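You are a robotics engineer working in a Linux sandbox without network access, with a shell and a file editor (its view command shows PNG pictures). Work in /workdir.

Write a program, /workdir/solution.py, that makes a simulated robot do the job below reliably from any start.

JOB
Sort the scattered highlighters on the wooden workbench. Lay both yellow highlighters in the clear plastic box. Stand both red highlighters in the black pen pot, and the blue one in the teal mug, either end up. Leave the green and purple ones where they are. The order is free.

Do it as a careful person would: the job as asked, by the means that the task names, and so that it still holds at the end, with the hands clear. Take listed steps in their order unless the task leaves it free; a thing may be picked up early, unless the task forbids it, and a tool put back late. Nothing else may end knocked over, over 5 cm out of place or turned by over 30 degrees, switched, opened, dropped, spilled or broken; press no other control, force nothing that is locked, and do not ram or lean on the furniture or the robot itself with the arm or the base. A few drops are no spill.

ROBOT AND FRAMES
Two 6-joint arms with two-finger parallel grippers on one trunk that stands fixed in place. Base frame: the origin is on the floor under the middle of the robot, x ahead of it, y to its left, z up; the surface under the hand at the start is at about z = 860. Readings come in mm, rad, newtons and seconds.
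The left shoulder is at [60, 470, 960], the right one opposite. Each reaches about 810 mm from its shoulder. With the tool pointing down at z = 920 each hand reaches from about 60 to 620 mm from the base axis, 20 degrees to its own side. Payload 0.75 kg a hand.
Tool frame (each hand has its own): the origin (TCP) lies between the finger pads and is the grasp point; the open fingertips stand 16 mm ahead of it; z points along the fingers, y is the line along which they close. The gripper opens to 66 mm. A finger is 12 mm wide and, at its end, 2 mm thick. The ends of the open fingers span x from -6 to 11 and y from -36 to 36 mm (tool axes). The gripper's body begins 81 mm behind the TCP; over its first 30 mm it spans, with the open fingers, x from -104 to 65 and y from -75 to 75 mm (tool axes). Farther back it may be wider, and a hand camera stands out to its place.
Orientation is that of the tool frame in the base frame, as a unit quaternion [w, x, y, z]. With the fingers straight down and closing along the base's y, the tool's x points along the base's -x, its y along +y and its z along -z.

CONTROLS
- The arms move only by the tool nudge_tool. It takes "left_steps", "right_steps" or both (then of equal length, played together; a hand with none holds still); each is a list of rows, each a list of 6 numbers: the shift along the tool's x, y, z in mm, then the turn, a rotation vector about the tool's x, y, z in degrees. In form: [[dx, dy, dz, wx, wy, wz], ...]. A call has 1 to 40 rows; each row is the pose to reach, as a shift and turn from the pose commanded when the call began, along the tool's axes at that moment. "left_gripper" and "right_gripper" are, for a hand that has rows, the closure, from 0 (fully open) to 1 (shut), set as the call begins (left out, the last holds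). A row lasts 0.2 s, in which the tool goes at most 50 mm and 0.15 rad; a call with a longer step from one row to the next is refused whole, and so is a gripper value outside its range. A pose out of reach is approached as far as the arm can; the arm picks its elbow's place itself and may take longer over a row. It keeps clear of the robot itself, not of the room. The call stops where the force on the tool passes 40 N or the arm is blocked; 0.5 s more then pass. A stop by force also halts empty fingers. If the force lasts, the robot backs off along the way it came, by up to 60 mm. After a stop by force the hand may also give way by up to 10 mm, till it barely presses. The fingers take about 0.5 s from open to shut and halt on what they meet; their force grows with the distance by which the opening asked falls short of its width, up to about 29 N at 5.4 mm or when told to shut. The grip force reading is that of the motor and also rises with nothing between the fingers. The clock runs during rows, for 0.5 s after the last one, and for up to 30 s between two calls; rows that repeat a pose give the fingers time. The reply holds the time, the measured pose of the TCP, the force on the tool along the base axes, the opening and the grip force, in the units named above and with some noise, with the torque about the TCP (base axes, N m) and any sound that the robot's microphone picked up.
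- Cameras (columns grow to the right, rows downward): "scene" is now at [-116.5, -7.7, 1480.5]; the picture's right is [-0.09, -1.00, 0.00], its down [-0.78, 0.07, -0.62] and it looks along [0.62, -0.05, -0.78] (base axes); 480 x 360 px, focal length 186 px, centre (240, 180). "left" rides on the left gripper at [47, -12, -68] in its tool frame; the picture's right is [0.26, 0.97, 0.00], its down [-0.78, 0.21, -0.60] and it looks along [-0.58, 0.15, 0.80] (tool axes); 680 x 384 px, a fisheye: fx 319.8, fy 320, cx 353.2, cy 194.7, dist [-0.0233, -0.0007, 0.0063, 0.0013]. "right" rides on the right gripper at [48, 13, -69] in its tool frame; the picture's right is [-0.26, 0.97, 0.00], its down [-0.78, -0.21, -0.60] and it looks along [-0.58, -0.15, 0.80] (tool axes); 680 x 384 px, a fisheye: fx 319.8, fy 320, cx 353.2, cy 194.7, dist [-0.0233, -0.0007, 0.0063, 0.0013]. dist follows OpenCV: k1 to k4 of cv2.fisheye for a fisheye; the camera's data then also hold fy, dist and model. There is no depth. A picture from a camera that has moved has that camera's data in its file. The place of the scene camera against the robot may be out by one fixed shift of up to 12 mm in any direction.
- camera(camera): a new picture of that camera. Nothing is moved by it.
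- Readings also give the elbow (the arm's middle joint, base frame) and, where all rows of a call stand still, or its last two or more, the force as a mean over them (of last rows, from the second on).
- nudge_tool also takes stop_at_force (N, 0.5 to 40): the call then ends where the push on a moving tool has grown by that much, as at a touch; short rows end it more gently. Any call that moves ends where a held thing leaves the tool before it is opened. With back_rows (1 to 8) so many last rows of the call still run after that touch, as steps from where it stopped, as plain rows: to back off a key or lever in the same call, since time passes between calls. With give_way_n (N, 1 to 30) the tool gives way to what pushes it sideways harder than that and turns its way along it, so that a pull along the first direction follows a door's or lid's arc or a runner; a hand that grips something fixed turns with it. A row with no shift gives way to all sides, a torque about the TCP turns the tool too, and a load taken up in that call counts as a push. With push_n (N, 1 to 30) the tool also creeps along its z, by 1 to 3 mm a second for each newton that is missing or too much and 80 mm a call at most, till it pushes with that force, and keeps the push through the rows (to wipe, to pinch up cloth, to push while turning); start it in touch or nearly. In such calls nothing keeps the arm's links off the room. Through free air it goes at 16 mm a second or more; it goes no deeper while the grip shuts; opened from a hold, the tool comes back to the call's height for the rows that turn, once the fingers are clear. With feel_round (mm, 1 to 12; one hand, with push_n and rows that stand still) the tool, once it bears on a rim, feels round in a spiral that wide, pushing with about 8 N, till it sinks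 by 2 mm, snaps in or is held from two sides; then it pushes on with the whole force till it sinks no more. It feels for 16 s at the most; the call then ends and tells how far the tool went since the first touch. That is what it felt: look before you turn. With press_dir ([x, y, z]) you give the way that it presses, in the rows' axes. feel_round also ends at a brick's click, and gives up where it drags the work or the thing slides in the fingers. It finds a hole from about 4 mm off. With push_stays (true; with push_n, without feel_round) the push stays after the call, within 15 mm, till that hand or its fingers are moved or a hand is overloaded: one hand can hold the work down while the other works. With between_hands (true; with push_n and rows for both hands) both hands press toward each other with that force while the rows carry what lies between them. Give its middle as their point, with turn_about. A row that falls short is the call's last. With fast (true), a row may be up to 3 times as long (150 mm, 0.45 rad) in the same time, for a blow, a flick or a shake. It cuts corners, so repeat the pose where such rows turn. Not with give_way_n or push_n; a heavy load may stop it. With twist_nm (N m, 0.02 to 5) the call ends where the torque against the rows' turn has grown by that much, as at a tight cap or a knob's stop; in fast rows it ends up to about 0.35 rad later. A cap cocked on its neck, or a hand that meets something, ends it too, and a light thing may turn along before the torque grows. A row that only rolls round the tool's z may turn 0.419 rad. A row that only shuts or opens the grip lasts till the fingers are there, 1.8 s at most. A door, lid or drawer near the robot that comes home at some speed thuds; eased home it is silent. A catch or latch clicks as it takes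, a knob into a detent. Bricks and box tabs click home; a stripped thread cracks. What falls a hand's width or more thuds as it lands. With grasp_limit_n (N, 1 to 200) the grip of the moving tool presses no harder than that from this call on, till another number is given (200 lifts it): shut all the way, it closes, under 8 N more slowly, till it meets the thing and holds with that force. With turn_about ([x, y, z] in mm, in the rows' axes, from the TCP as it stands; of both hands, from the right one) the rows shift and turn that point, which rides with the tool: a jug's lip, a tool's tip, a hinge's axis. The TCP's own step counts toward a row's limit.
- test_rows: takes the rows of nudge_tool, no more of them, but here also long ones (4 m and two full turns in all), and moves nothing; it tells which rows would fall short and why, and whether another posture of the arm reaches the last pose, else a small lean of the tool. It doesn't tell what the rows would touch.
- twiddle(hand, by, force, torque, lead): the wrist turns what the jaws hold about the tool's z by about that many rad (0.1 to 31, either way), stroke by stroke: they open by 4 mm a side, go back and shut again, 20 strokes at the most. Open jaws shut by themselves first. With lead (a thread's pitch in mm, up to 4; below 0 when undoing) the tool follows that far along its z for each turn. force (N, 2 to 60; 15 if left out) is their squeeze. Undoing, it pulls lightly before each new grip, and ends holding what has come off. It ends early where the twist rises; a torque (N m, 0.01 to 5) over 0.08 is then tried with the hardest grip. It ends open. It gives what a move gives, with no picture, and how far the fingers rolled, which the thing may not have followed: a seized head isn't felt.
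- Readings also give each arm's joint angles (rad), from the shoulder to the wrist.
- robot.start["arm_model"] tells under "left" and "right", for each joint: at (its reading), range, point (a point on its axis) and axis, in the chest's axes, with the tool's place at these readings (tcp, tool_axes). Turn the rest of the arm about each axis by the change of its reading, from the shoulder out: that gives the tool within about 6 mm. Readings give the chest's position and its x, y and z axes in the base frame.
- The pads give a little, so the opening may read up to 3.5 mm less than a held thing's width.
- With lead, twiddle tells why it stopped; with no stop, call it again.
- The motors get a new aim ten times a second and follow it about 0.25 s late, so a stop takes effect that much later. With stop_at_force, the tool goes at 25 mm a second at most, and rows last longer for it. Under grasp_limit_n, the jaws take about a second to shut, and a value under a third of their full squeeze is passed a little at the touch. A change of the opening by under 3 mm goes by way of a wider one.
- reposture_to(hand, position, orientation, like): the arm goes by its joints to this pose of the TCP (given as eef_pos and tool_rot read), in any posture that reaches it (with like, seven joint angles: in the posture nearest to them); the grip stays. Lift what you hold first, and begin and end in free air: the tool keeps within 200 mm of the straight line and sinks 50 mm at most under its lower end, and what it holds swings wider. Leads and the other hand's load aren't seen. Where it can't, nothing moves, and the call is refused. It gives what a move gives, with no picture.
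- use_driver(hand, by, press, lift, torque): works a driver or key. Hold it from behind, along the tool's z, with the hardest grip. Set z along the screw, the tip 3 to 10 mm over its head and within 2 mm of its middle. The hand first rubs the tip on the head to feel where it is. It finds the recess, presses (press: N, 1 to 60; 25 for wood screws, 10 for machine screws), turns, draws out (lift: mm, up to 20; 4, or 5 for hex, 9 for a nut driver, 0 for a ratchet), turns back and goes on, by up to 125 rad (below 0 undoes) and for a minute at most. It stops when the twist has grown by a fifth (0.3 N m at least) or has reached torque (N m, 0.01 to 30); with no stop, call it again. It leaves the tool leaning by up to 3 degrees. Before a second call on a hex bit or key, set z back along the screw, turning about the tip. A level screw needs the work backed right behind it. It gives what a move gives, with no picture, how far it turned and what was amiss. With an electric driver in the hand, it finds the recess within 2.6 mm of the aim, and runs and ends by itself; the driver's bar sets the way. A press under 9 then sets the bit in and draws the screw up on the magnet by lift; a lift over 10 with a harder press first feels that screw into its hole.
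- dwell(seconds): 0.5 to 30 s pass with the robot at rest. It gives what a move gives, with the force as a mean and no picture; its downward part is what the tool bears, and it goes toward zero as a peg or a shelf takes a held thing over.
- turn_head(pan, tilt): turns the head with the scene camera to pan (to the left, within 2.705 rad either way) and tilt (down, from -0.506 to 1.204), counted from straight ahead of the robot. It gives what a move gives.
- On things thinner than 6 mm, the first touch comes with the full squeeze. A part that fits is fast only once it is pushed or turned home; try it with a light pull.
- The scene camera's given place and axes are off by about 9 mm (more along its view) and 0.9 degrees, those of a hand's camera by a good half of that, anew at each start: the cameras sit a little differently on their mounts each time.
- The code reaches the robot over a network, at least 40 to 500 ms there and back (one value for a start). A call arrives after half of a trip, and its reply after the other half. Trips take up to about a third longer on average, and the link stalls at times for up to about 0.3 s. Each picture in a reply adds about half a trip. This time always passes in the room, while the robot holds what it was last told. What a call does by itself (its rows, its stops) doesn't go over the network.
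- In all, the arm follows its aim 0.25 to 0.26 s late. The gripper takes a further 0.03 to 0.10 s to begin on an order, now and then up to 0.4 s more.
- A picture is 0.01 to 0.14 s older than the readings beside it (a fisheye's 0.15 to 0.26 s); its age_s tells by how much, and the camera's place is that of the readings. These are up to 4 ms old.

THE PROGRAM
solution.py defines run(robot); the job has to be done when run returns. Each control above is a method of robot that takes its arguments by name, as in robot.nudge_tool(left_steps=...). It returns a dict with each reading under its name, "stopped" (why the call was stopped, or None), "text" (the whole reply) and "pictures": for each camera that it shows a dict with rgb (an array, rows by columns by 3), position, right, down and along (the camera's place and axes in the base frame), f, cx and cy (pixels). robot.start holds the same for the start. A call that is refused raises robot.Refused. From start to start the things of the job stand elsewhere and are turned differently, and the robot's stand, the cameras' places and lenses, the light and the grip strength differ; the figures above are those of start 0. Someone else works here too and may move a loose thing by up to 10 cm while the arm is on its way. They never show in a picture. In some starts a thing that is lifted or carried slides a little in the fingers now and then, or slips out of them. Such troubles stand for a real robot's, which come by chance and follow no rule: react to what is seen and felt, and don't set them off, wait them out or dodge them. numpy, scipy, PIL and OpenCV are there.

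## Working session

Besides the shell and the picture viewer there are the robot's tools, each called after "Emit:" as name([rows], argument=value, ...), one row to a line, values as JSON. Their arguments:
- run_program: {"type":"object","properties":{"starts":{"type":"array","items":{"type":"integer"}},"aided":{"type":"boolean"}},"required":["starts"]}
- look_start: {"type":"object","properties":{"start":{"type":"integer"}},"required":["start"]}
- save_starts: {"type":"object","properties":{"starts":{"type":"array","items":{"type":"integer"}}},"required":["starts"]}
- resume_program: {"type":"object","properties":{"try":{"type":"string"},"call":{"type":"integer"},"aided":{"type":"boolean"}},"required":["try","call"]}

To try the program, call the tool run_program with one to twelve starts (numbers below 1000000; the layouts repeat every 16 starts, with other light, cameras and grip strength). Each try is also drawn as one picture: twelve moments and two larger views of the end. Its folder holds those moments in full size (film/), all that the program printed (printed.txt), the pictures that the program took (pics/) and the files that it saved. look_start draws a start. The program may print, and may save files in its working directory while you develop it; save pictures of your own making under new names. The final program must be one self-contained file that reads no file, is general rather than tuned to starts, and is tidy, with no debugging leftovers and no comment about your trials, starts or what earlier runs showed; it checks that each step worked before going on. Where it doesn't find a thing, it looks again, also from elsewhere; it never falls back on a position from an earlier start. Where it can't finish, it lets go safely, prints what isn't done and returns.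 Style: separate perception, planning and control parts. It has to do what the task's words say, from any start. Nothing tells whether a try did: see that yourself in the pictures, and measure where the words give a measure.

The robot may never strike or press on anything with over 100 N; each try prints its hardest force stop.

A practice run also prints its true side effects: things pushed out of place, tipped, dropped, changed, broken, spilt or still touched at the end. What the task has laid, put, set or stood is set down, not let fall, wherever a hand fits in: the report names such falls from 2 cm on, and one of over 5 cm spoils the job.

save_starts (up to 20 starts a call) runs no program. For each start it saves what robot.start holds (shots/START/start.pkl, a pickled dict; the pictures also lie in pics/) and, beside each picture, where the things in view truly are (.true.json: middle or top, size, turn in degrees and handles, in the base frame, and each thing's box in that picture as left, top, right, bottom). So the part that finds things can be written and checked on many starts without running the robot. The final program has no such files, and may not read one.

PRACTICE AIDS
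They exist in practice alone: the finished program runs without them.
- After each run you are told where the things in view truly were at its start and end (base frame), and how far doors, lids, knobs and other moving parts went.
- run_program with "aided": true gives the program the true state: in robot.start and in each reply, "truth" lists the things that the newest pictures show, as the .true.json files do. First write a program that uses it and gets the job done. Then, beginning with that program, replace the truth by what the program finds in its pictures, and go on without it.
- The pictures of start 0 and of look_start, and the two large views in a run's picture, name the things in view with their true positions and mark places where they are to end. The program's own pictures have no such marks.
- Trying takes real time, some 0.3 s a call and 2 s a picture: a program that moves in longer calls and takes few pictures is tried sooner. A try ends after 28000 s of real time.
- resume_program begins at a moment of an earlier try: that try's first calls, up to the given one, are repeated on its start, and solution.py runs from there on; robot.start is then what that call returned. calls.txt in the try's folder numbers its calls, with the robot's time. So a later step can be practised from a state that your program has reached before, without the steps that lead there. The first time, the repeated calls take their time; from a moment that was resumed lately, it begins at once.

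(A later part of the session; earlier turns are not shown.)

```bash
cd /workdir; sed -n 420,900p solution.py
```

```text
    return view.lens_rays(corners)


class Calibration:
    """Fits the errors of both arms and all cameras so that all views agree on the bench."""

    SCENE_SPREAD = np.r_[np.radians([1.0] * 3), [10] * 3]
    PEN_SPREAD = np.array([40, 40, 0.3])
    PIXEL = {"left": 1 / 320, "right": 1 / 320, "scene": 1 / 400}  # noise of a ray (rad)

    def __init__(self, models):
        self.models = models
        self.errors = {side: model.error for side, model in models.items()}
        self.errors["scene"] = np.zeros(6)
        self.fingertips, self.gains = {}, {}

    def view(self, name, picture, q=None):
        """The view of a picture; q holds the joint readings of the arm that took it."""
        view = View(name, picture, self.gains.get(name, 1.0))
        self.gains[name] = view.gain
        if name in self.models:
            R, p = self.models[name].read_pose(q)
            view.q, view.mount = q, (R.T @ view.given_R, R.T @ (view.given_t - p))
        self.correct([view])
        return view

    def correct(self, views):
        for view in views:
            R, t = self._cameras(view.name, [view], self.errors[view.name])
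            view.R, view.t = R[0], t[0]

    def _cameras(self, name, views, error):
        if name in self.models:
            mounts = [np.array(part) for part in zip(*(view.mount for view in views))]
            return self.models[name].camera_pose(np.array([v.q for v in views]), mounts, error)
        return (rot(error[:3]) @ [view.given_R for view in views],
                error[3:] + [view.given_t for view in views])

    def _match(self, name, views, pens, gate):
        """Streak ends, each with the highlighter it fits within the gate, and the misfit of all."""
        self.correct(views)
        ends, misfit = [], 0.0
        for number, view in enumerate(views):
            for streak in view.streaks:
                alike = [i for i, pen in enumerate(pens) if pen.colour == streak.colour]
                if alike:
                    places = np.array([pens[i].place for i in alike])[:, None]
                    miss = sighting_error(view.R, view.t, streak.rays, streak.free, places)
                    miss = np.linalg.norm(miss, axis=-1) / self.PIXEL[name] / gate
                    miss = (miss.min(1) + np.minimum(miss.max(1), 1.5)) / 2
                    misfit += min(miss.min(), 1)
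                    if miss.min() < 1:
                        ends += [(number, alike[miss.argmin()], ray, free)
                                 for ray, free in zip(streak.rays, streak.free)]
        return [np.array(column) for column in zip(*ends)], misfit

    def _fingertip_error(self, name, mount, error):
        if self.fingertips.get(name) is None:
            return np.zeros(0)
        rays = self.fingertips[name] @ (rot(error[12:15]) @ mount[0]).T
        return (unit(FINGERTIP_CORNERS - mount[1] - error[15:18]) - rays).ravel()

    def _adjust(self, views, pens, gate):
        """One robust least-squares fit of the cameras in `views` and of the highlighters."""
        sightings = {name: self._match(name, views[name], pens, gate)[0] for name in views}
        spreads = [ArmModel.SPREAD if name in self.models else self.SCENE_SPREAD for name in views]
        cuts = np.cumsum([len(spread) for spread in spreads])
        first_places = np.array([pen.place for pen in pens])

        def unpack(x):
            *parts, shifts = np.split(x, cuts)
            return ({name: part * spread for name, part, spread in zip(views, parts, spreads)},
                    first_places + shifts.reshape(-1, 3) * self.PEN_SPREAD)

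        def residuals(x):
            errors, places = unpack(x)
            misses = []
            for name, error in errors.items():
                if sightings[name]:
                    view, pen, rays, free = sightings[name]
                    R, t = self._cameras(name, views[name], error)
                    miss = sighting_error(R[view], t[view], rays, free, places[pen])
                    misses.append(miss.ravel() / self.PIXEL[name])
                if name in self.models:
                    miss = self._fingertip_error(name, views[name][0].mount, error)
                    misses.append(miss / self.PIXEL[name])
            misses, scale = np.concatenate(misses), gate / 4
            return np.r_[np.sign(misses) * scale * np.sqrt(np.log1p((misses / scale) ** 2)), x]

        start = [self.errors[name] / spread for name, spread in zip(views, spreads)]
        start = np.concatenate(start + [np.zeros(first_places.size)])
        errors, places = unpack(least_squares(residuals, start, ftol=1e-3, max_nfev=15).x)
        for name, error in errors.items():
            self.errors[name][:] = error
        return [Pen.lying(pen.colour, *place) for pen, place in zip(pens, places)]

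    def _fit_arm(self, side, views, pens):
        """A first fit of one arm, begun from several forearm rolls as that offset is the largest."""
        views = {name: views[name] for name in (side, "scene")}
        fits = []
        for roll in np.radians([0, -8, 8]):
            for name in views:
                self.errors[name][:] = 0
            self.errors[side][3], fitted = roll, pens
            for gate in (50, 28, 14):
                fitted = self._adjust(views, fitted, gate)
            fits.append((self._match(side, views[side], fitted, 10)[1], self.errors[side].copy()))
        self.errors[side][:] = min(fits, key=lambda fit: fit[0])[1]

    def fit(self, views, pens):
        """Calibrate on views (listed by camera) of highlighters at about these places.

        Returns the highlighters where they truly lie and the share of streaks that they explain.
        """
        everything = sum(views.values(), [])
        for view in everything:
            view.streaks = find_streaks(view)
        for side in self.models:
            self.fingertips[side] = find_fingertips(views[side])
            self._fit_arm(side, views, pens)
        for gate in (40, 20, 10, 7):
            self.correct(everything)
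            for view in everything:
                view.streaks = find_streaks(view)
            pens = self._adjust(views, pens, gate)
        self.correct(everything)
        agreement = min(1 - self._match(side, views[side], pens, 10)[1]
                        / max(sum(len(view.streaks) for view in views[side]), 1)
                        for side in self.models)
        return pens, agreement


# ----------------------------------------------------------------------------
# Perception: the containers
# ----------------------------------------------------------------------------
def wall_distance(beside, above):
    """Distance to a wall from a point that far beside its face and above its top."""
    return np.where((beside > 0) & (above > 0), np.hypot(beside, above), np.maximum(beside, above))


def band(values, low, high):
    """Weights, summing to one, of the cells whose value lies between the bounds."""
    weight = np.clip(np.minimum(values - low, high - values) / 2 + 0.5, 0, 1)
    return weight / weight.sum()


def ridges(view, channel, points, cell):
    """Bright (+1) and dark (-1) lines of a colour channel, seen on a level grid of points."""
    image = view.sample(np.log(view.rgb[..., channel] + 12), points)
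    fine, broad = (cv2.GaussianBlur(image, (0, 0), sigma / cell) for sigma in (1.5, 6))
    return np.tanh((fine - broad) / 0.08)


class Container:
    """An upright container at `place` (x, y, azimuth), found by matching its outline."""

    SURE = 0.47  # least score of a match

    def __init__(self):
        self.forget()

    def forget(self):
        self.place, self.contents = None, []
        self.usual_score = -1.0  # in the scene camera, with the hands out of the way
        self.in_sight = False

    @property
    def foot(self):
        return np.r_[self.place[:2], BENCH_Z]

    def local(self, points):
        return np.moveaxis((points - self.foot) @ about(2, self.place[2]), -1, 0)

    def move_to(self, place, view):
        """Take a new place, as found in this view; the contents go along."""
        if self.contents:
            turn = about(2, (place[2] - self.place[2] + np.pi / 2) % np.pi - np.pi / 2)
            shift = np.r_[place[:2], BENCH_Z] - turn @ self.foot
            self.contents = [pen.moved(turn, shift) for pen in self.contents]
        self.place = place

    def match(self, views, centre, span, cell, azimuths):
        """The best place within a span of the centre, and its score for each view that sees it."""
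        rim = int(self.EXTENT / cell)
        count = (np.asarray(span) / cell).astype(int) + rim
        x, y = np.meshgrid(*(np.arange(-n, n + 1) * cell for n in count), indexing="ij")
        grid = np.stack([x + centre[0], y + centre[1], np.zeros_like(x)], -1)
        evidence = np.mean([self.evidence(view, grid, cell) for view in views], 0)
        x, y = np.meshgrid(*[np.arange(-rim, rim + 1) * cell] * 2, indexing="ij")
        best = (-np.inf, None)
        for azimuth in azimuths:
            c, s = np.cos(azimuth), np.sin(azimuth)
            score = sum(cv2.matchTemplate(image.astype(np.float32), weights.astype(np.float32),
                                          cv2.TM_CCORR)
                        for image, weights in zip(evidence, self.outline(c * x + s * y, c * y - s * x)))
            i, j = np.unravel_index(score.argmax(), score.shape)
            if score[i, j] > best[0]:
                best = (score[i, j], np.r_[grid[i + rim, j + rim, :2], azimuth])
        return best[1], best[0]

    def refine(self, views, place, span=8):
        return self.match(views, place, (span, span), 1.0, place[2] + self.FINE_TURNS)

    def search(self, views, centre, span):
        return self.refine(views, self.match(views, centre, span, 2.5, self.COARSE_TURNS)[0])


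class Box(Container):
    NAME = "plastic box"
    HALF, CORNER, FLANGE, TAPER = np.array([87.0, 66.0]), 12.0, 7.0, 0.137
    TOP, FLOOR, EXTENT = BENCH_Z + 66, BENCH_Z + 4, 120
    COARSE_TURNS, FINE_TURNS = np.radians(np.arange(0, 180, 4)), np.radians(np.arange(-4, 4.1, 1))

    def beyond_rim(self, x, y):
        return wall_distance(np.abs(x) - self.HALF[0] + self.CORNER,
                             np.abs(y) - self.HALF[1] + self.CORNER) - self.CORNER

    def evidence(self, view, grid, cell):
        rim = grid + (self.TOP - 1) * UP
        clear = view.sample(~view.hidden, rim)
        milky = (view.hsv[..., 1] < 0.36) & ((view.hsv[..., 0] - 300) % 360 < 130)
        return [ridges(view, 2, rim, cell) * clear, (2 * view.sample(milky, rim) - 1) * clear]

    def outline(self, x, y):
        out = self.beyond_rim(x, y)
        return [0.55 * band(out, -self.FLANGE, 0) - 0.25 * band(out, 1, 6), 0.2 * band(out, -99, 0)]

    def edges(self):
        """Points along the middle of the rim."""
        corners = np.array([[1, 1, 0], [1, -1, 0], [-1, -1, 0], [-1, 1, 0]]) * np.r_[self.HALF - 3, 0]
        points = np.linspace(corners, np.roll(corners, 1, 0), 18)[1:-1].reshape(-1, 3)
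        return self.foot + turned(about(2, self.place[2]), points) + (self.TOP - BENCH_Z) * UP

    def hull(self):
        rim = self.edges() - self.foot
        return self.foot + np.r_[rim * [1.04, 1.04, 1], rim * [0.9, 0.9, 0]]

    def surrounds(self, point):
        return self.beyond_rim(*self.local(point)[:2]) < 0

    def distance(self, points):
        """Signed distance to the walls."""
        x, y, z = self.local(points)
        above, out = z + BENCH_Z - self.TOP, self.beyond_rim(x, y)
        inside = -out - self.FLANGE + self.TAPER * np.minimum(above, 0)
        return wall_distance(np.maximum(out, inside), above)


class Cup(Container):
    """A round container for standing highlighters."""

    EXTENT, COARSE_TURNS, FINE_TURNS = 55, np.zeros(1), np.zeros(1)

    def edges(self):
        """Points along the rim and along what stands out over it."""
        rim = self.foot + self.OUTER * heading(np.radians(np.arange(0, 360, 15))) + (self.TOP - BENCH_Z) * UP
        return np.concatenate([rim, *(pen.points([30, 45, 60, 75]) for pen in self.contents)])

    def hull(self):
        ring = self.foot + (self.OUTER + 2) * heading(np.radians(np.arange(0, 360, 20)))
        return np.r_[ring, ring + (self.TOP - BENCH_Z) * UP]

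    def surrounds(self, point):
        return np.hypot(*self.local(point)[:2]) < self.OUTER

    def distance(self, points):
        """Signed distance to the wall."""
        radius = np.hypot(points[..., 0] - self.place[0], points[..., 1] - self.place[1])
        beside = np.maximum(radius - self.OUTER, self.INNER - radius)
        return wall_distance(beside, points[..., 2] - self.TOP)


class Pot(Cup):
    NAME = "pen pot"
    INNER, OUTER, TOP, FLOOR = 37.0, 40.0, BENCH_Z + 98, BENCH_Z + 4

    def evidence(self, view, grid, cell):
        rim, base = grid + (self.TOP - 4) * UP, grid + BENCH_Z * UP
        dark = np.clip((105 - view.rgb[..., 0]) / 25, -1, 1)
        return [-ridges(view, 0, rim, cell) * view.sample(view.framed, rim),
                view.sample(dark * view.framed, base)]

    def outline(self, x, y):
        radius = np.hypot(x, y)
        return [0.4 * band(radius, 36.5, 40.5) - 0.2 * band(radius, 43, 49),
                0.2 * band(radius, -9, 36) - 0.2 * band(radius, 44, 52)]


class Mug(Cup):
    NAME = "mug"
    INNER, OUTER, TOP, FLOOR = 35.0, 39.0, BENCH_Z + 95, BENCH_Z + 7
    HANDLE_REACH, HANDLE_TOP = 77.0, BENCH_Z + 91
    SURE = 0.32

    def __init__(self):
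        super().__init__()
        self.handle = np.zeros(0)  # the azimuths at which the handle may be

    def evidence(self, view, grid, cell):
        teal = 2.0 * view.mask("teal") - 1
        white = 2.0 * (view.hsv[..., 1] < 0.33) - 1
        clear = ~view.hidden & (cv2.dilate(view.mask("blue"), disc(3)) == 0)
        return [view.sample(white * clear, grid + self.TOP * UP),
                view.sample(teal * clear, grid + (BENCH_Z + 3) * UP)]

    def outline(self, x, y):
        radius = np.hypot(x, y)
        return [0.25 * band(radius, 20, 35) - 0.25 * band(radius, 39, 47),
                0.3 * band(radius, 20, 37) - 0.2 * band(radius, 42, 50)]

    def move_to(self, place, view):
        """Also keep the azimuth at which the handle shows, or else all in line with the body."""
        super().move_to(place, view)
        azimuths = np.radians(np.arange(0, 360, 10))
        bow = np.array([[58, 85], [69, 74], [73, 58], [69, 42], [60, 30]])
        points = self.foot + heading(azimuths)[:, None] * bow[:, :1] + UP * bow[:, 1:]
        aside = np.abs((points - self.foot) @ unit(np.cross(self.foot - view.t, UP)))
        hue = view.hsv[..., 0]
        teal = cv2.dilate(((hue > 75) & (hue < 190)).astype(np.uint8), disc(3))
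        score = np.where(aside > self.OUTER + 6, view.sample(teal, points), 0.55).mean(1)
        self.handle = azimuths[score > score.max() - 0.12]

    def edges(self):
        """Also the top of the handle."""
        handle = self.foot + 65 * heading(self.handle) + (self.HANDLE_TOP - BENCH_Z) * UP
        return np.r_[super().edges(), handle]

    def distance(self, points):
        """Signed distance to the wall and the handle."""
        distance = super().distance(points)
        if len(self.handle):
            x, y = points[..., 0] - self.place[0], points[..., 1] - self.place[1]
            turns = np.radians(np.arange(360))[:, None] - self.handle
            apart = np.arccos(np.cos(turns)).min(1)[np.degrees(np.arctan2(y, x)).astype(int)]
            radius = np.hypot(x, y)
            beside = np.maximum.reduce([radius * apart - 9, radius - self.HANDLE_REACH,
                                        self.INNER - radius])
            distance = np.minimum(distance, wall_distance(beside, points[..., 2] - self.HANDLE_TOP))
        return distance


# ----------------------------------------------------------------------------
# Perception: highlighters lying, held or standing, and the state of the bench
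# ----------------------------------------------------------------------------
class Evidence:
    """Scores how well a highlighter of one colour would explain some views."""

    SEEN, CLEAR = 0.3, 0.42  # least score of a highlighter that is expected, and of one that isn't

    def __init__(self, views, colour):
        self.views, self.colour = views, colour
        self.images = [np.where(view.mask(colour), 1, np.where(view.hidden, 0, -1)).astype(np.float32)
                       for view in views]

    def score(self, pens, upper_half=False):
        """From 1 for a highlighter in full view to -1 for bare bench."""
        return np.mean([self._score(view, image, pens, upper_half)
                        for view, image in zip(self.views, self.images)], 0)

    def _score(self, view, image, pens, upper_half):
        """The colour has to show just inside the outline, and not just outside."""
        spine = pens.points(np.linspace(8 if upper_half else -64, 64, 8))
        blur = np.linalg.norm(spine - view.t, axis=-1, keepdims=True) / view.f[0]
        sideways = unit(np.cross(pens.axis, pens.middle - view.t))[:, None]
        inner, outer = sideways * np.maximum(5.5 - blur, 0), sideways * (9.5 + 0.7 * blur)
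        on, off = [spine, spine + inner, spine - inner], [(spine + outer)[:, ::2], (spine - outer)[:, 1::2]]
        for sign in (1,) if upper_half else (1, -1):
            axis = sign * pens.axis[:, None]
            end = pens.middle[:, None] + axis * PEN_LENGTH / 2
            cosine = np.minimum(np.abs((unit(end - view.t) * axis).sum(-1, keepdims=True)), 0.95)
            beyond = 6 * cosine + (1.5 + 0.6 * blur[:, :1]) * np.array([[-2], [-1], [1], [2], [4]])
            points = end + axis * beyond / np.sqrt(1 - cosine ** 2)
            on.append(points[:, :2])
            off.append(points[:, 2:])
        on, off = (view.sample(image, np.concatenate(points, 1)) for points in (on, off))
        return on.mean(1) - np.maximum(off, 0).mean(1)

    def erase(self, pen, margin=4):
        """Take out the pixels that this highlighter explains."""
        points = pen.points(np.linspace(-70, 70, 40))
        for view, image in zip(self.views, self.images):
            radii = view.f[0] * (PEN_RADIUS + margin) / np.linalg.norm(points - view.t, axis=1)
            for pixel, radius in zip(view.pixels(points), radii):
                cv2.circle(image, pixel.round().astype(int).tolist(), int(radius) + 1, 0, -1)

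    def excuse(self, container):
        """Don't count it against a highlighter if it doesn't show within a container's outline."""
        for view, image in zip(self.views, self.images):
            outline = cv2.convexHull(view.pixels(container.hull()).round().astype(np.int32))
            covered = cv2.fillConvexPoly(np.zeros(image.shape, np.uint8), outline, 1)
            image[(covered > 0) & (image < 0)] = 0
        for pen in container.contents:
            if pen.colour == self.colour:
                self.erase(pen)

    def excuse_glints(self):
        """Nor count the small gaps that glints make in the colour of a highlighter seen close by."""
        for view, image in zip(self.views, self.images):
            if view.fisheye:
                closed = cv2.morphologyEx((image >= 0).astype(np.uint8), cv2.MORPH_CLOSE, disc(25))
                image[(closed > 0) & (image < 0)] = 0

    def _fit(self, make, bounds, first, doubt=lambda x: 0, upper_half=False):
        x, _ = best_of(lambda x: doubt(x) - self.score(make(x), upper_half), np.array(bounds), first)
        return make(x)[0], self.score(make(x), upper_half)[0]

    def lying(self, centre, span):
        """The best highlighter lying about this point, at its height: (pen, score)."""
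        def make(x):
            return Pen(self.colour, centre + x * [1, 1, 0], heading(x[:, 2]))
        return self._fit(make, [[-span, span], [-span, span], [0, np.pi]], 5000)

    def lying_near(self, pen):
        """The best highlighter that lies about in line with this one: (pen, score)."""
        def make(x):
            turn = about(2, x[:, 2])
            shift = x[:, :1] * pen.axis + x[:, 1:2] * np.cross(UP, pen.axis)
            return Pen(self.colour, pen.middle + shift, turn @ pen.axis)
        return self._fit(make, [[-70, 70], [-16, 16], [-0.2, 0.2]], 3000,
                         lambda x: 0.025 * np.log1p((x / [4, 6, 0.08]) ** 2).sum(1))

    def standing(self, cup):
        """The best highlighter leaning on a cup's rim, judged by its upper part: (pen, score)."""
        def make(x):
            rim, foot = ((cup.INNER - PEN_RADIUS) * heading(x[:, i]) * x[:, i + 1, None] for i in (0, 2))
            axis = unit(rim + (cup.TOP - cup.FLOOR) * UP - foot)
            foot = foot + cup.foot + (cup.FLOOR - BENCH_Z) * UP
            return Pen(self.colour, foot + axis * PEN_LENGTH / 2, axis)
        return self._fit(make, [[-4, 4], [0, 1.1], [-4, 4], [0, 1]], 3000, upper_half=True)

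    def held(self, hold, R, p):
        """The hold, moved in the plane between the fingers if it has slid: (hold, score)."""
        grip = hold.middle - hold.axis * ((hold.middle - 12 * UP) @ hold.axis)

        def slid(x):
            turn = about(1, x[:, 2])
            middle = grip + turned(turn, hold.middle - grip + x[:, :1] * hold.axis)
            return Pen(self.colour, middle + x[:, 1:2] * UP, turn @ hold.axis)

        def cost(x):
            doubt = 0.06 * np.log1p((x / [6, 4, 0.07]) ** 2).sum(1) / len(self.views)
            return doubt - self.score(slid(x).moved(R, p))

        x, _ = best_of(cost, np.array([[-45, 45], [-12, 8], [-1.2, 1.2]]), 4000)
        return slid(x)[0], self.score(slid(x).moved(R, p))[0]


class Bench:
    """What is known about the containers and the highlighters."""

    CENTRE, SPAN = np.array([560.0, 0.0]), np.array([360.0, 540.0])  # the part within reach
    WANTED = {"yellow": 2, "red": 2, "blue": 1}

    def __init__(self):
        self.box, self.pot, self.mug = self.containers = [Box(), Pot(), Mug()]
        self.home = {"yellow": self.box, "red": self.pot, "blue": self.mug}
        self.pens = []  # those that lie on the bench

    @property
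    def found(self):
        return [container for container in self.containers if container.place is not None]

    def obstacles(self):
        return self.found + self.pens + [pen for c in self.found for pen in c.contents]

    def missing(self, colour):
        """How many highlighters of this colour have not been seen in their container."""
        return self.WANTED[colour] - sum(pen.colour == colour for pen in self.home[colour].contents)

    def loose(self):
        """The lying target highlighters that are yet to go into a container that has been found."""
        return [pen for pen in self.pens + self.box.contents
                if self.home.get(pen.colour) in self.found and pen not in self.home[pen.colour].contents]

    def all_accounted_for(self):
        loose = [pen.colour for pen in self.loose()]
        return all(self.missing(colour) <= loose.count(colour) for colour in self.WANTED)

    def contains(self, pen):
        return any(container.surrounds(pen.middle) for container in self.found)
```

```bash
cd /workdir; sed -n 900,1400p solution.py
```

```text
    def remove(self, pen):
        (self.pens if pen in self.pens else self.box.contents).remove(pen)

    def locate(self, container, view):
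        """Look for a container all over the bench; True if it is found."""
        place, score = container.search([view], self.CENTRE, self.SPAN)
        if score > container.SURE:
            container.move_to(place, view)
            container.usual_score = -1.0 if view.fisheye else score
        return score > container.SURE

    def locate_all(self, scene):
        for container in self.containers:
            container.forget()
            self.locate(container, scene)

    def follow(self, scene, hands_near=False):
        """Look for the containers about their last places; returns those that have moved."""
        moved = []
        for container in self.found:
            _, here = container.refine([scene], container.place, 4)
            place, score = container.search([scene], container.place, (130, 130))
            container.in_sight = here > 0.5 * container.usual_score
            if score > max(container.SURE, here + 0.1):
                container.move_to(place, scene)
                moved.append(container)
            elif not (container.in_sight or hands_near):
                container.forget()
                self.locate(container, scene)
                moved.append(container)
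        return moved

    def scan_pens(self, view):
        """Bring the target highlighters on the bench up to date with a view."""
        for colour in self.WANTED:
            known = [pen for pen in self.pens if pen.colour == colour]
            evidence, seen = Evidence([view], colour), []
            for container in self.found:
                for pen in container.contents:
                    if pen.colour == colour:
                        evidence.erase(pen, margin=14)
            for centre in self._patches(view, evidence.images[0]):
                pen, score = evidence.lying(centre, 60)
                if score > Evidence.CLEAR and not self.contains(pen):
                    evidence.erase(pen)
                    seen.append(next((old for old in known if old.offset(pen) < 14), pen))
            hidden = [old for old in known if evidence.score(old[None])[0] > -0.15
                      and all(pen.distance(old.middle) > 0 for pen in seen)]
            self.pens = [pen for pen in self.pens if pen not in known] + seen + hidden

    def _patches(self, view, image):
        """Points on the bench where a patch of the colour shows."""
        _, _, stats, pixels = cv2.connectedComponentsWithStats((image > 0).astype(np.uint8))
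        pixels = pixels[1:][stats[1:, cv2.CC_STAT_AREA] > (150 if view.fisheye else 12)]
        points = view.on_level(view.lens_rays(pixels), PEN_Z)
        return points[(np.abs(points[:, :2] - self.CENTRE) < self.SPAN).all(1)]

    def scan_contents(self, container, view, scene):
        """See exactly where a container is and which highlighters are in it."""
        container.contents = []
        container.move_to(container.refine([view, scene], container.place, 12)[0], scene)
        for colour in ("purple", *self.WANTED):
            evidence = Evidence([view] if container is self.box else [view, scene], colour)
            for _ in range(self.WANTED.get(colour, 1)):
                if container is self.box:
                    pen, score = evidence.lying(container.foot + 14 * UP, 42)
                else:
                    pen, score = evidence.standing(container)
                if score < Evidence.SEEN:
                    break
                container.contents.append(pen)
                evidence.erase(pen)


# ----------------------------------------------------------------------------
# Planning: clearances
# ----------------------------------------------------------------------------
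PICK_OPENING, BOX_OPENING, CUP_OPENING = 38.0, 21.0, 30.0
FAR_AWAY = 45.0  # clearances are not told apart beyond this
SCENE_CAMERA = np.array([-100.0, 0.0, 1510.0])
PEN_SPINE = np.linspace(-1, 1, 14) * (PEN_LENGTH / 2 - PEN_RADIUS)


def block(*spans):
    return np.array(list(itertools.product(*(np.linspace(*span) for span in spans))))


HAND_BLOCKS = np.array([  # opposite corners in the tool frame: rail, both cameras, motor and wrist
    [[-29, -75, -110], [29, 75, -76]], [[42, -22, -85], [65, 22, -62]], [[-106, -22, -135], [-45, 22, -83]],
    [[-28, -28, -165], [28, 28, -140]], [[-38, -38, -240], [38, 38, -190]]])
HAND_BODY = np.concatenate([block(*zip(low, high, (high - low) // 30 + 2)) for low, high in HAND_BLOCKS])


def finger_points(opening):
    points = []
    for z in np.linspace(16, -72, 10):
        wide, thick = np.interp(z, [-54, 16], [29, 7]), np.interp(z, [-44, 16], [23, 2])
        outline = [(-wide, 0), (-wide, thick), (0, thick), (wide, thick), (wide, 0)]
        points += [(x, side * (opening / 2 + y), z) for x, y in outline for side in (-1, 1)]
    return np.array(points)


def hand_points(opening):
    return np.concatenate([finger_points(opening), HAND_BODY])


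def carried(points, R, p):
    """Points of the tool frame in the room, for a stack of tool poses."""
    return points @ inverted(R) + p[..., None, :]


def clearance(points, things):
    """For each candidate (first axis), the least distance of its points to the things."""
    points = points.reshape(len(points), -1, 3)
    low = points[..., 2] < BENCH_Z + PEN_LENGTH + FAR_AWAY
    near = points[low]
    least = np.full(len(near), FAR_AWAY)
    for thing in things:
        centre, size = (thing.middle, 75) if isinstance(thing, Pen) else (thing.foot + 50 * UP, 120)
        close = ((near - centre) ** 2).sum(1) < (size + FAR_AWAY) ** 2
        least[close] = np.minimum(least[close], thing.distance(near[close]))
    distance = np.full(low.shape, FAR_AWAY)
    distance[low] = least
    return distance.min(1)


def hand_clearance(points, R, p, things):
    """For each candidate stack of tool poses, the least distance of the hand to the things.

    A thin edge could slip between the points that stand for the hand, so the edges of
    containers are also measured against the blocks of its body.
    """
    least = clearance(carried(points, R, p), things)
    for container in things:
        if isinstance(container, Container):
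            near = np.linalg.norm(p - 120 * R[..., 2] - container.foot - 80 * UP, axis=-1) < 250
            edges = (container.edges() - p[near][:, None]) @ R[near]
            beyond = np.abs(edges[..., None, :] - HAND_BLOCKS.mean(1)) - np.ptp(HAND_BLOCKS, axis=1) / 2
            outside = np.linalg.norm(np.maximum(beyond, 0), axis=-1) + np.minimum(beyond.max(-1), 0)
            distance = np.full(near.shape, FAR_AWAY)
            distance[near] = outside.min((1, 2))
            least = np.minimum(least, distance.min(1))
    return least


def screening(container, R, p):
    """Cost of standing with the hand's body in the scene camera's line to a container."""
    sight = unit(SCENE_CAMERA - container.foot - 50 * UP)
    apart = np.cross(carried(HAND_BODY, R, p) - container.foot - 50 * UP, sight)
    return (np.maximum(50 - np.linalg.norm(apart, axis=-1), 0) ** 2).sum(-1) / 70 ** 2


def lowest(points):
    return points[..., 2].reshape(len(points), -1).min(1)


# ----------------------------------------------------------------------------
# Planning: grasps and placements
# ----------------------------------------------------------------------------
INFEASIBLE = 100.0


def wanting(value, need, like, weight=4):
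    """Cost of a margin: none from `like` on, `weight` at `need`, and infeasible below."""
    return weight * (np.maximum(like - value, 0) / (like - need)) ** 2 + INFEASIBLE * (value < need)


def sign_of(value):
    return np.where(value < 0, -1.0, 1.0)


def tool_for(hold, pen, approach):
    """The tool pose that brings the held highlighter to `pen`, the fingers coming along `approach`."""
    def frame(axis, toward):
        normal = unit(toward - (toward * axis).sum(-1, keepdims=True) * axis)
        return np.stack([axis, normal, np.cross(axis, normal)], -1)

    R = frame(pen.axis, approach) @ inverted(frame(hold.axis, UP))
    return R, pen.middle - turned(R, hold.middle)


def from_above(axis, roll):
    """Downward, then rolled about a level axis."""
    return np.sin(roll)[..., None] * np.cross(UP, axis) - np.cos(roll)[..., None] * UP


class Pick:
    """Ways to grip a lying highlighter. Poses: hover, near, grasp, lifted.

    The hold is the highlighter in the tool frame, its axis toward the end that the fingers lean to.
    """

    # which end, which way round the tool, its lean, grip behind the middle, roll about the axis
    BOUNDS = np.array([[-1, 1], [-1, 1], [0, 0.72], [-15, 56], [-0.3, 0.3]])

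    def __init__(self, pen, obstacles):
        self.pen = pen
        self.obstacles = [thing for thing in obstacles if thing is not pen]

    def hold(self, x):
        _, flip, lean, behind, _ = x.T
        axis = flat(sign_of(flip) * np.cos(lean), np.sin(lean))
        deep = 16 - PEN_RADIUS * (1 - np.sin(lean)) / np.cos(lean)  # with a fingertip on the bench
        return Pen(self.pen.colour, flat(0 * deep, deep) + behind[:, None] * axis, axis)

    def poses(self, x):
        hold = self.hold(x)
        axis = sign_of(x[:, :1]) * self.pen.axis
        R, p = tool_for(hold, Pen(None, self.pen.middle, axis), from_above(axis, x[:, 4]))
        back = np.where(x[:, 1:2] < 0, -R[..., 2], UP)  # keeps it in the hand camera's view
        p = np.stack([p + 75 * back, p + 26 * back, p, p + 45 * UP], 1)
        return np.repeat(R[:, None], 4, 1), p

    def cost(self, x, R, p):
        _, _, lean, behind, roll = x.T
        body = carried(HAND_BODY, R[:, 2], p[:, 2])
        return (wanting(hand_clearance(hand_points(PICK_OPENING), R[:, :3], p[:, :3], self.obstacles), 1, 14)
                + wanting(lowest(body) - BENCH_Z, 9, 24)
                + (lean / 0.55) ** 4 + (roll / 0.1) ** 2 + (np.maximum(behind - 46, 0) / 7) ** 2)


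class Placement:
    """Ways to put down a held highlighter, as poses that lead down to the release."""

    OPENING = BOX_OPENING

    def __init__(self, obstacles):
        self.pens = [thing for thing in obstacles if isinstance(thing, Pen)]
        self.walls = [thing for thing in obstacles if not isinstance(thing, Pen)]
        self.hand = hand_points(self.OPENING)

    def way_out(self, R, p):
        """The poses that lead away after the release, given those that led there."""
        return R[-2::-1], p[-2::-1]


class Lay(Placement):
    """Ways to lay a held highlighter in the box. Poses: from above the rim down to the floor."""

    # which way round, along, across, turn, roll, height over the floor; at the top, more turn and roll
    BOUNDS = np.array([[-1, 1], [-4, 4], [-37, 37], [-0.5, 0.5], [-0.7, 0.7], [1, 42],
                       [-0.3, 0.3], [-0.4, 0.4]])
    SHARES = np.array([1, 0.7, 0.35, 0])

    def __init__(self, box, obstacles, leave_room):
        super().__init__(obstacles)
        self.box, self.leave_room = box, leave_room

    def pen(self, x):
        way, along, across, turn, _, height, more_turn, _ = x.T[..., None]
        box, floor = self.box, self.box.FLOOR + PEN_RADIUS + height
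        inward = 1 - 0.5 * self.SHARES
        middle = np.stack([along * inward, across * inward,
                           floor + (box.TOP + 24 - floor) * self.SHARES - BENCH_Z], -1)
        axis = sign_of(way)[..., None] * heading(box.place[2] + turn + more_turn * self.SHARES)
        return Pen(None, box.foot + turned(about(2, box.place[2]), middle), axis)

    def poses(self, x, hold):
        pen = self.pen(x)
        return tool_for(hold[:, None], pen, from_above(pen.axis, x[:, 4:5] + x[:, 7:8] * self.SHARES))

    def cost(self, x, R, p):
        spine = self.pen(x).points(PEN_SPINE)
        hand = carried(self.hand, R[:, 3], p[:, 3])
        at_rim = spine[:, 1] * [1, 1, 0] + (self.box.TOP - 3) * UP
        cost = (wanting(clearance(at_rim, [self.box]) - PEN_RADIUS, 3, 12)
                + wanting(clearance(spine[:, 2:], [self.box]) - PEN_RADIUS, -4, 0, 2)
                + wanting(clearance(spine[:, 3], self.pens) - PEN_RADIUS, -5, 3)
                + wanting(hand_clearance(self.hand, R, p, self.walls), 0, 10, 6)
                + wanting(clearance(hand, self.pens), -6, 3)
                + wanting(lowest(hand) - self.box.FLOOR, -2, 3, 2)
                + screening(self.box, R[:, 0], p[:, 0])
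                + 8 * np.log1p((x[:, 5] / 7) ** 2) + (x[:, 5] / 14) ** 2)
        if self.leave_room:  # the next one is to fit in between
            cost += wanting(clearance(spine[:, 3], self.pens), 0, 34, 14)
        return cost


class Stand(Placement):
    """Ways to stand a held highlighter in a cup. Poses: from above the rim down to the floor."""

    # the fingers' azimuth; the foot ahead of and beside the centre; lean ahead and aside; height
    BOUNDS = np.array([[-np.pi, np.pi], [-24, 24], [-24, 24], [-0.25, 0.25], [-0.15, 0.15], [3, 40]])
    SHARES = np.array([1, 0.65, 0.3, 0])
    OPENING = CUP_OPENING

    def __init__(self, cup, obstacles, leave_room):
        super().__init__(obstacles)
        self.cup, self.leave_room = cup, leave_room

    def pen(self, x):
        forward = heading(x[:, :1])
        sideways = np.cross(UP, forward)
        _, ahead, beside, lean_ahead, lean_aside, height = x.T[..., None, None]
        axis = -unit(UP + lean_ahead * forward + lean_aside * sideways)
        floor = self.cup.FLOOR + height
        rise = floor + (self.cup.TOP + 20 - floor) * self.SHARES[:, None] - BENCH_Z
        foot = self.cup.foot + ahead * forward + beside * sideways + rise * UP
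        return Pen(None, foot - axis * PEN_LENGTH / 2, axis + 0 * foot)

    def poses(self, x, hold):
        return tool_for(hold[:, None], self.pen(x), heading(x[:, :1]))

    def way_out(self, R, p):
        return R[-1:], p[-1:] + 70 * unit(UP - R[-1, :, 2])

    def cost(self, x, R, p):
        _, ahead, beside, lean_ahead, lean_aside, height = x.T
        spine = self.pen(x).points(PEN_SPINE)
        hand = carried(self.hand, R, p)
        cost = (wanting(clearance(spine[:, 1:], [self.cup]) - PEN_RADIUS, 3, 18)
                + wanting(clearance(spine, self.pens) - PEN_RADIUS, -4, 10)
                + wanting(hand_clearance(self.hand, R, p, self.walls), 4, 20)
                + wanting(clearance(hand, self.pens), -3, 8)
                + wanting(lowest(hand) - BENCH_Z, 20, 70)
                + screening(self.cup, R[:, 0], p[:, 0])
                + (height / 8) ** 2 + (lean_aside / 0.1) ** 2 + (lean_ahead / 0.2) ** 2)
        if self.leave_room:  # it is to come to rest against the far wall
            cost += ((ahead - 11) / 3) ** 2 + (beside / 4) ** 2 + ((lean_ahead - 0.12) / 0.025) ** 2
        return cost


class Rest(Placement):
    """Ways to lay a held highlighter on the bench, where it can be gripped anew."""

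    # x, y, azimuth, roll, slope
    BOUNDS = np.array([[270, 480], [-300, 300], [-np.pi, np.pi], [-0.35, 0.35], [-1.1, 1.1]])
    RISES = np.array([60, 25, 4])

    def __init__(self, near, obstacles):
        super().__init__(obstacles)
        self.near = near

    def pen(self, x):
        slope = x[:, 4, None, None] ** 3
        height = PEN_Z + self.RISES[:, None] + np.abs(np.sin(slope)) * PEN_LENGTH / 2
        middle = (x[:, :3] * [1, 1, 0])[:, None] + height * UP
        return Pen(None, middle, heading(x[:, 2:3]) + np.tan(slope) * UP + 0 * middle)

    def poses(self, x, hold):
        return tool_for(hold[:, None], self.pen(x), from_above(heading(x[:, 2:3]), x[:, 3:4]))

    def cost(self, x, R, p):
        obstacles = self.pens + self.walls
        return (wanting(clearance(self.pen(x).points(PEN_SPINE), obstacles), 10, FAR_AWAY)
                + wanting(hand_clearance(self.hand, R, p, obstacles), 3, 20)
                + wanting(lowest(carried(self.hand, R, p)) - BENCH_Z, -5, 3)
                + ((x[:, :2] - self.near) ** 2).sum(1) / 70 ** 2 + 2 * np.cos(x[:, 2]) ** 2
                + (x[:, 3] / 0.15) ** 2 + 25 * np.abs(x[:, 4]) ** 3)


def stage_costs(model, stages):
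    """Summed cost of stages (kind, parameters, poses); clearances are reckoned only within reach."""
    cost = 0
    for _, _, poses in stages:
        q = model.joints(*poses)
        swing = np.abs(np.diff(q, axis=1)).max((1, 2))
        cost = cost + wanting(model.reserve(q).min(1), 0, 0.3, 6) + wanting(-swing, -0.7, -0.35)
    worthwhile = np.argsort(cost)[:700]
    worthwhile = worthwhile[cost[worthwhile] < INFEASIBLE]
    total = cost + 20 * INFEASIBLE
    if len(worthwhile):
        total[worthwhile] = cost[worthwhile] + sum(
            kind.cost(x[worthwhile], R[worthwhile], p[worthwhile]) for kind, x, (R, p) in stages)
    return total


def plan_transfer(model, pick, place):
    """The grip that suits both picking up and putting down: (cost, parameters of the pick)."""
    cut = len(pick.BOUNDS)

    def cost(x):
        grip, rest = x[:, :cut], x[:, cut:]
        return stage_costs(model, [(pick, grip, pick.poses(grip)),
                                   (place, rest, place.poses(rest, pick.hold(grip)))])

    x, least = best_of(cost, np.concatenate([pick.BOUNDS, place.BOUNDS]), 30000, 24)
    return least, x[:, :cut]


def plan_place(model, place, hold):
    """How to put down what is held so: (cost, parameters)."""
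    def cost(x):
        return stage_costs(model, [(place, x, place.poses(x, hold[None]))])

    x, least = best_of(cost, place.BOUNDS, 12000, 16)
    return least, x


# ----------------------------------------------------------------------------
# Planning: viewpoints and routes
# ----------------------------------------------------------------------------
HAND_CAMERA = np.array([47.0, 0.0, -69.0])


def plan_view(model, target):
    """Joints from which the hand camera looks steeply down on a point, past the fingertips."""
    def pose(x):
        azimuth, lean, roll, distance = x.T
        sight = about(2, azimuth) @ about(1, np.pi - lean)
        R = sight @ about(2, roll) @ about(1, 0.36)
        return R, target - distance[:, None] * sight[..., 2] - R @ HAND_CAMERA

    def cost(x):
        R, p = pose(x)
        return (wanting(model.reserve(model.joints(R, p)), 0, 0.3)
                + wanting(lowest(carried(hand_points(66), R, p)) - BENCH_Z, 175, 195)
                + (x[:, 1] / 0.25) ** 2 + ((x[:, 3] - 270) / 70) ** 2)

    x, least = best_of(cost, np.array([[-np.pi, np.pi], [0, 1.1], [-np.pi, np.pi], [220, 520]]), 2500)
    return least, model.joints(*pose(x))[0]


def plan_route(model, start, goal, obstacles, opening, hold=None):
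    """Joint waypoints to the goal; on the way the shoulder lifts the arm as far as is needed."""
    points = hand_points(opening)
    if hold is not None:
        points = np.concatenate([points, hold.points(1.1 * PEN_SPINE)])
    lifts = block((0, 0.48, 7), (0, 0.48, 7))
    first, last = (q - lift[:, None] * np.eye(6)[1] for q, lift in zip((start, goal), lifts.T))
    ends = np.concatenate([np.linspace(start, first, 4, axis=1)[:, 1:],
                           np.linspace(goal, last, 4, axis=1)[:, 1:]], 1)
    between = model.pose(np.linspace(first, last, 24, axis=1))
    cost = (wanting(hand_clearance(points, *between, obstacles), 8, 40)
            + wanting(hand_clearance(points, *model.pose(ends), obstacles), 0, 12)
            + wanting(lowest(carried(points, *between)) - BENCH_Z, 10, 50) + 7 * lifts.sum(1))
    best = cost.argmin()
    return [first[best], last[best], goal]


# ----------------------------------------------------------------------------
# Control: moving one arm
# ----------------------------------------------------------------------------
FULL_OPENING = 66.0
BRISK, STEADY, GENTLE = 32.0, 14.0, 6.0  # mm a row
LONGEST_ROW = 47.0, 0.14  # shift and turn
STRETCHED_BEND, MOST_FRICTION_STOPS = 0.75, 3


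class Stopped(Exception):
    """A move ended early, or a step did not turn out as it should."""


class Arm:
    """Drives an arm along joint paths and makes up for its joints' friction and sag."""

    FRICTION = np.array([2.5, 16.0, 6.5, 4.0, 4.0, 4.5]) / 1000  # half the dead band (rad)

    def __init__(self, robot, side):
        self.robot, self.side = robot, side
        self.model = ArmModel(robot.start, side)
        self._read(robot.start)
        self.command = self.q.copy()
        self.command_known = False
        self.parked = False
        self.hold = None  # the highlighter between the fingers, in the tool frame
        self.way = np.zeros(6)  # the direction in which each joint last moved
        self.sag = np.array([0.0, 20.0, 6.0, 0.0, 0.0, 0.0]) / 1000

    def _read(self, reply):
        self.q = self.model.read_joints(from_quaternion(reply[self.side + "_tool_rot"]),
                                        np.array(reply[self.side + "_eef_pos"], float))
        self.opening = reply[self.side + "_gripper_width"]

    @property
    def pose(self):
        return self.model.pose(self.q)

    @property
    def holds_pen(self):
        return 6 < self.opening < 21

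    def anchor(self):
        """Give an absolute command near the present pose, since rows count from the command."""
        if not self.command_known:
            R, p = self.model.read_pose(self.command)
            x, y, z, w = Rotation.from_matrix(R).as_quat().tolist()
            like = np.insert(self.model.sign * self.command, 2, 0).tolist()
            self._read(self.robot.reposture_to(hand=self.side, position=p.tolist(),
                                               orientation=[w, x, y, z], like=like))
            self.command_known = True

    def _divide(self, path, step, turn):
        """The path after its first point, cut so that no piece is longer than these."""
        pieces = []
        for a, b in zip(path, path[1:]):
            R, p = self.model.read_pose(np.linspace(a, b, 9))
            shift = np.linalg.norm(np.diff(p, axis=0), axis=1).max() / step
            swing = np.linalg.norm(rot_vector(inverted(R[:-1]) @ R[1:]), axis=1).max() / turn
            pieces += list(np.linspace(a, b, int(8 * max(shift, swing)) + 2)[1:])
        return pieces

    def _send(self, batch, options):
        """Have the arm go through up to 40 joint commands; returns why it stopped, if it did."""
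        R0, p0 = self.model.read_pose(self.command)
        R, p = self.model.read_pose(np.array(batch))
        rows = np.c_[(p - p0) @ R0, np.degrees(rot_vector(R0.T @ R))]
        self.parked = False
        reply = self.robot.nudge_tool(**{self.side + "_steps": rows.tolist()}, **options)
        self._read(reply)
```

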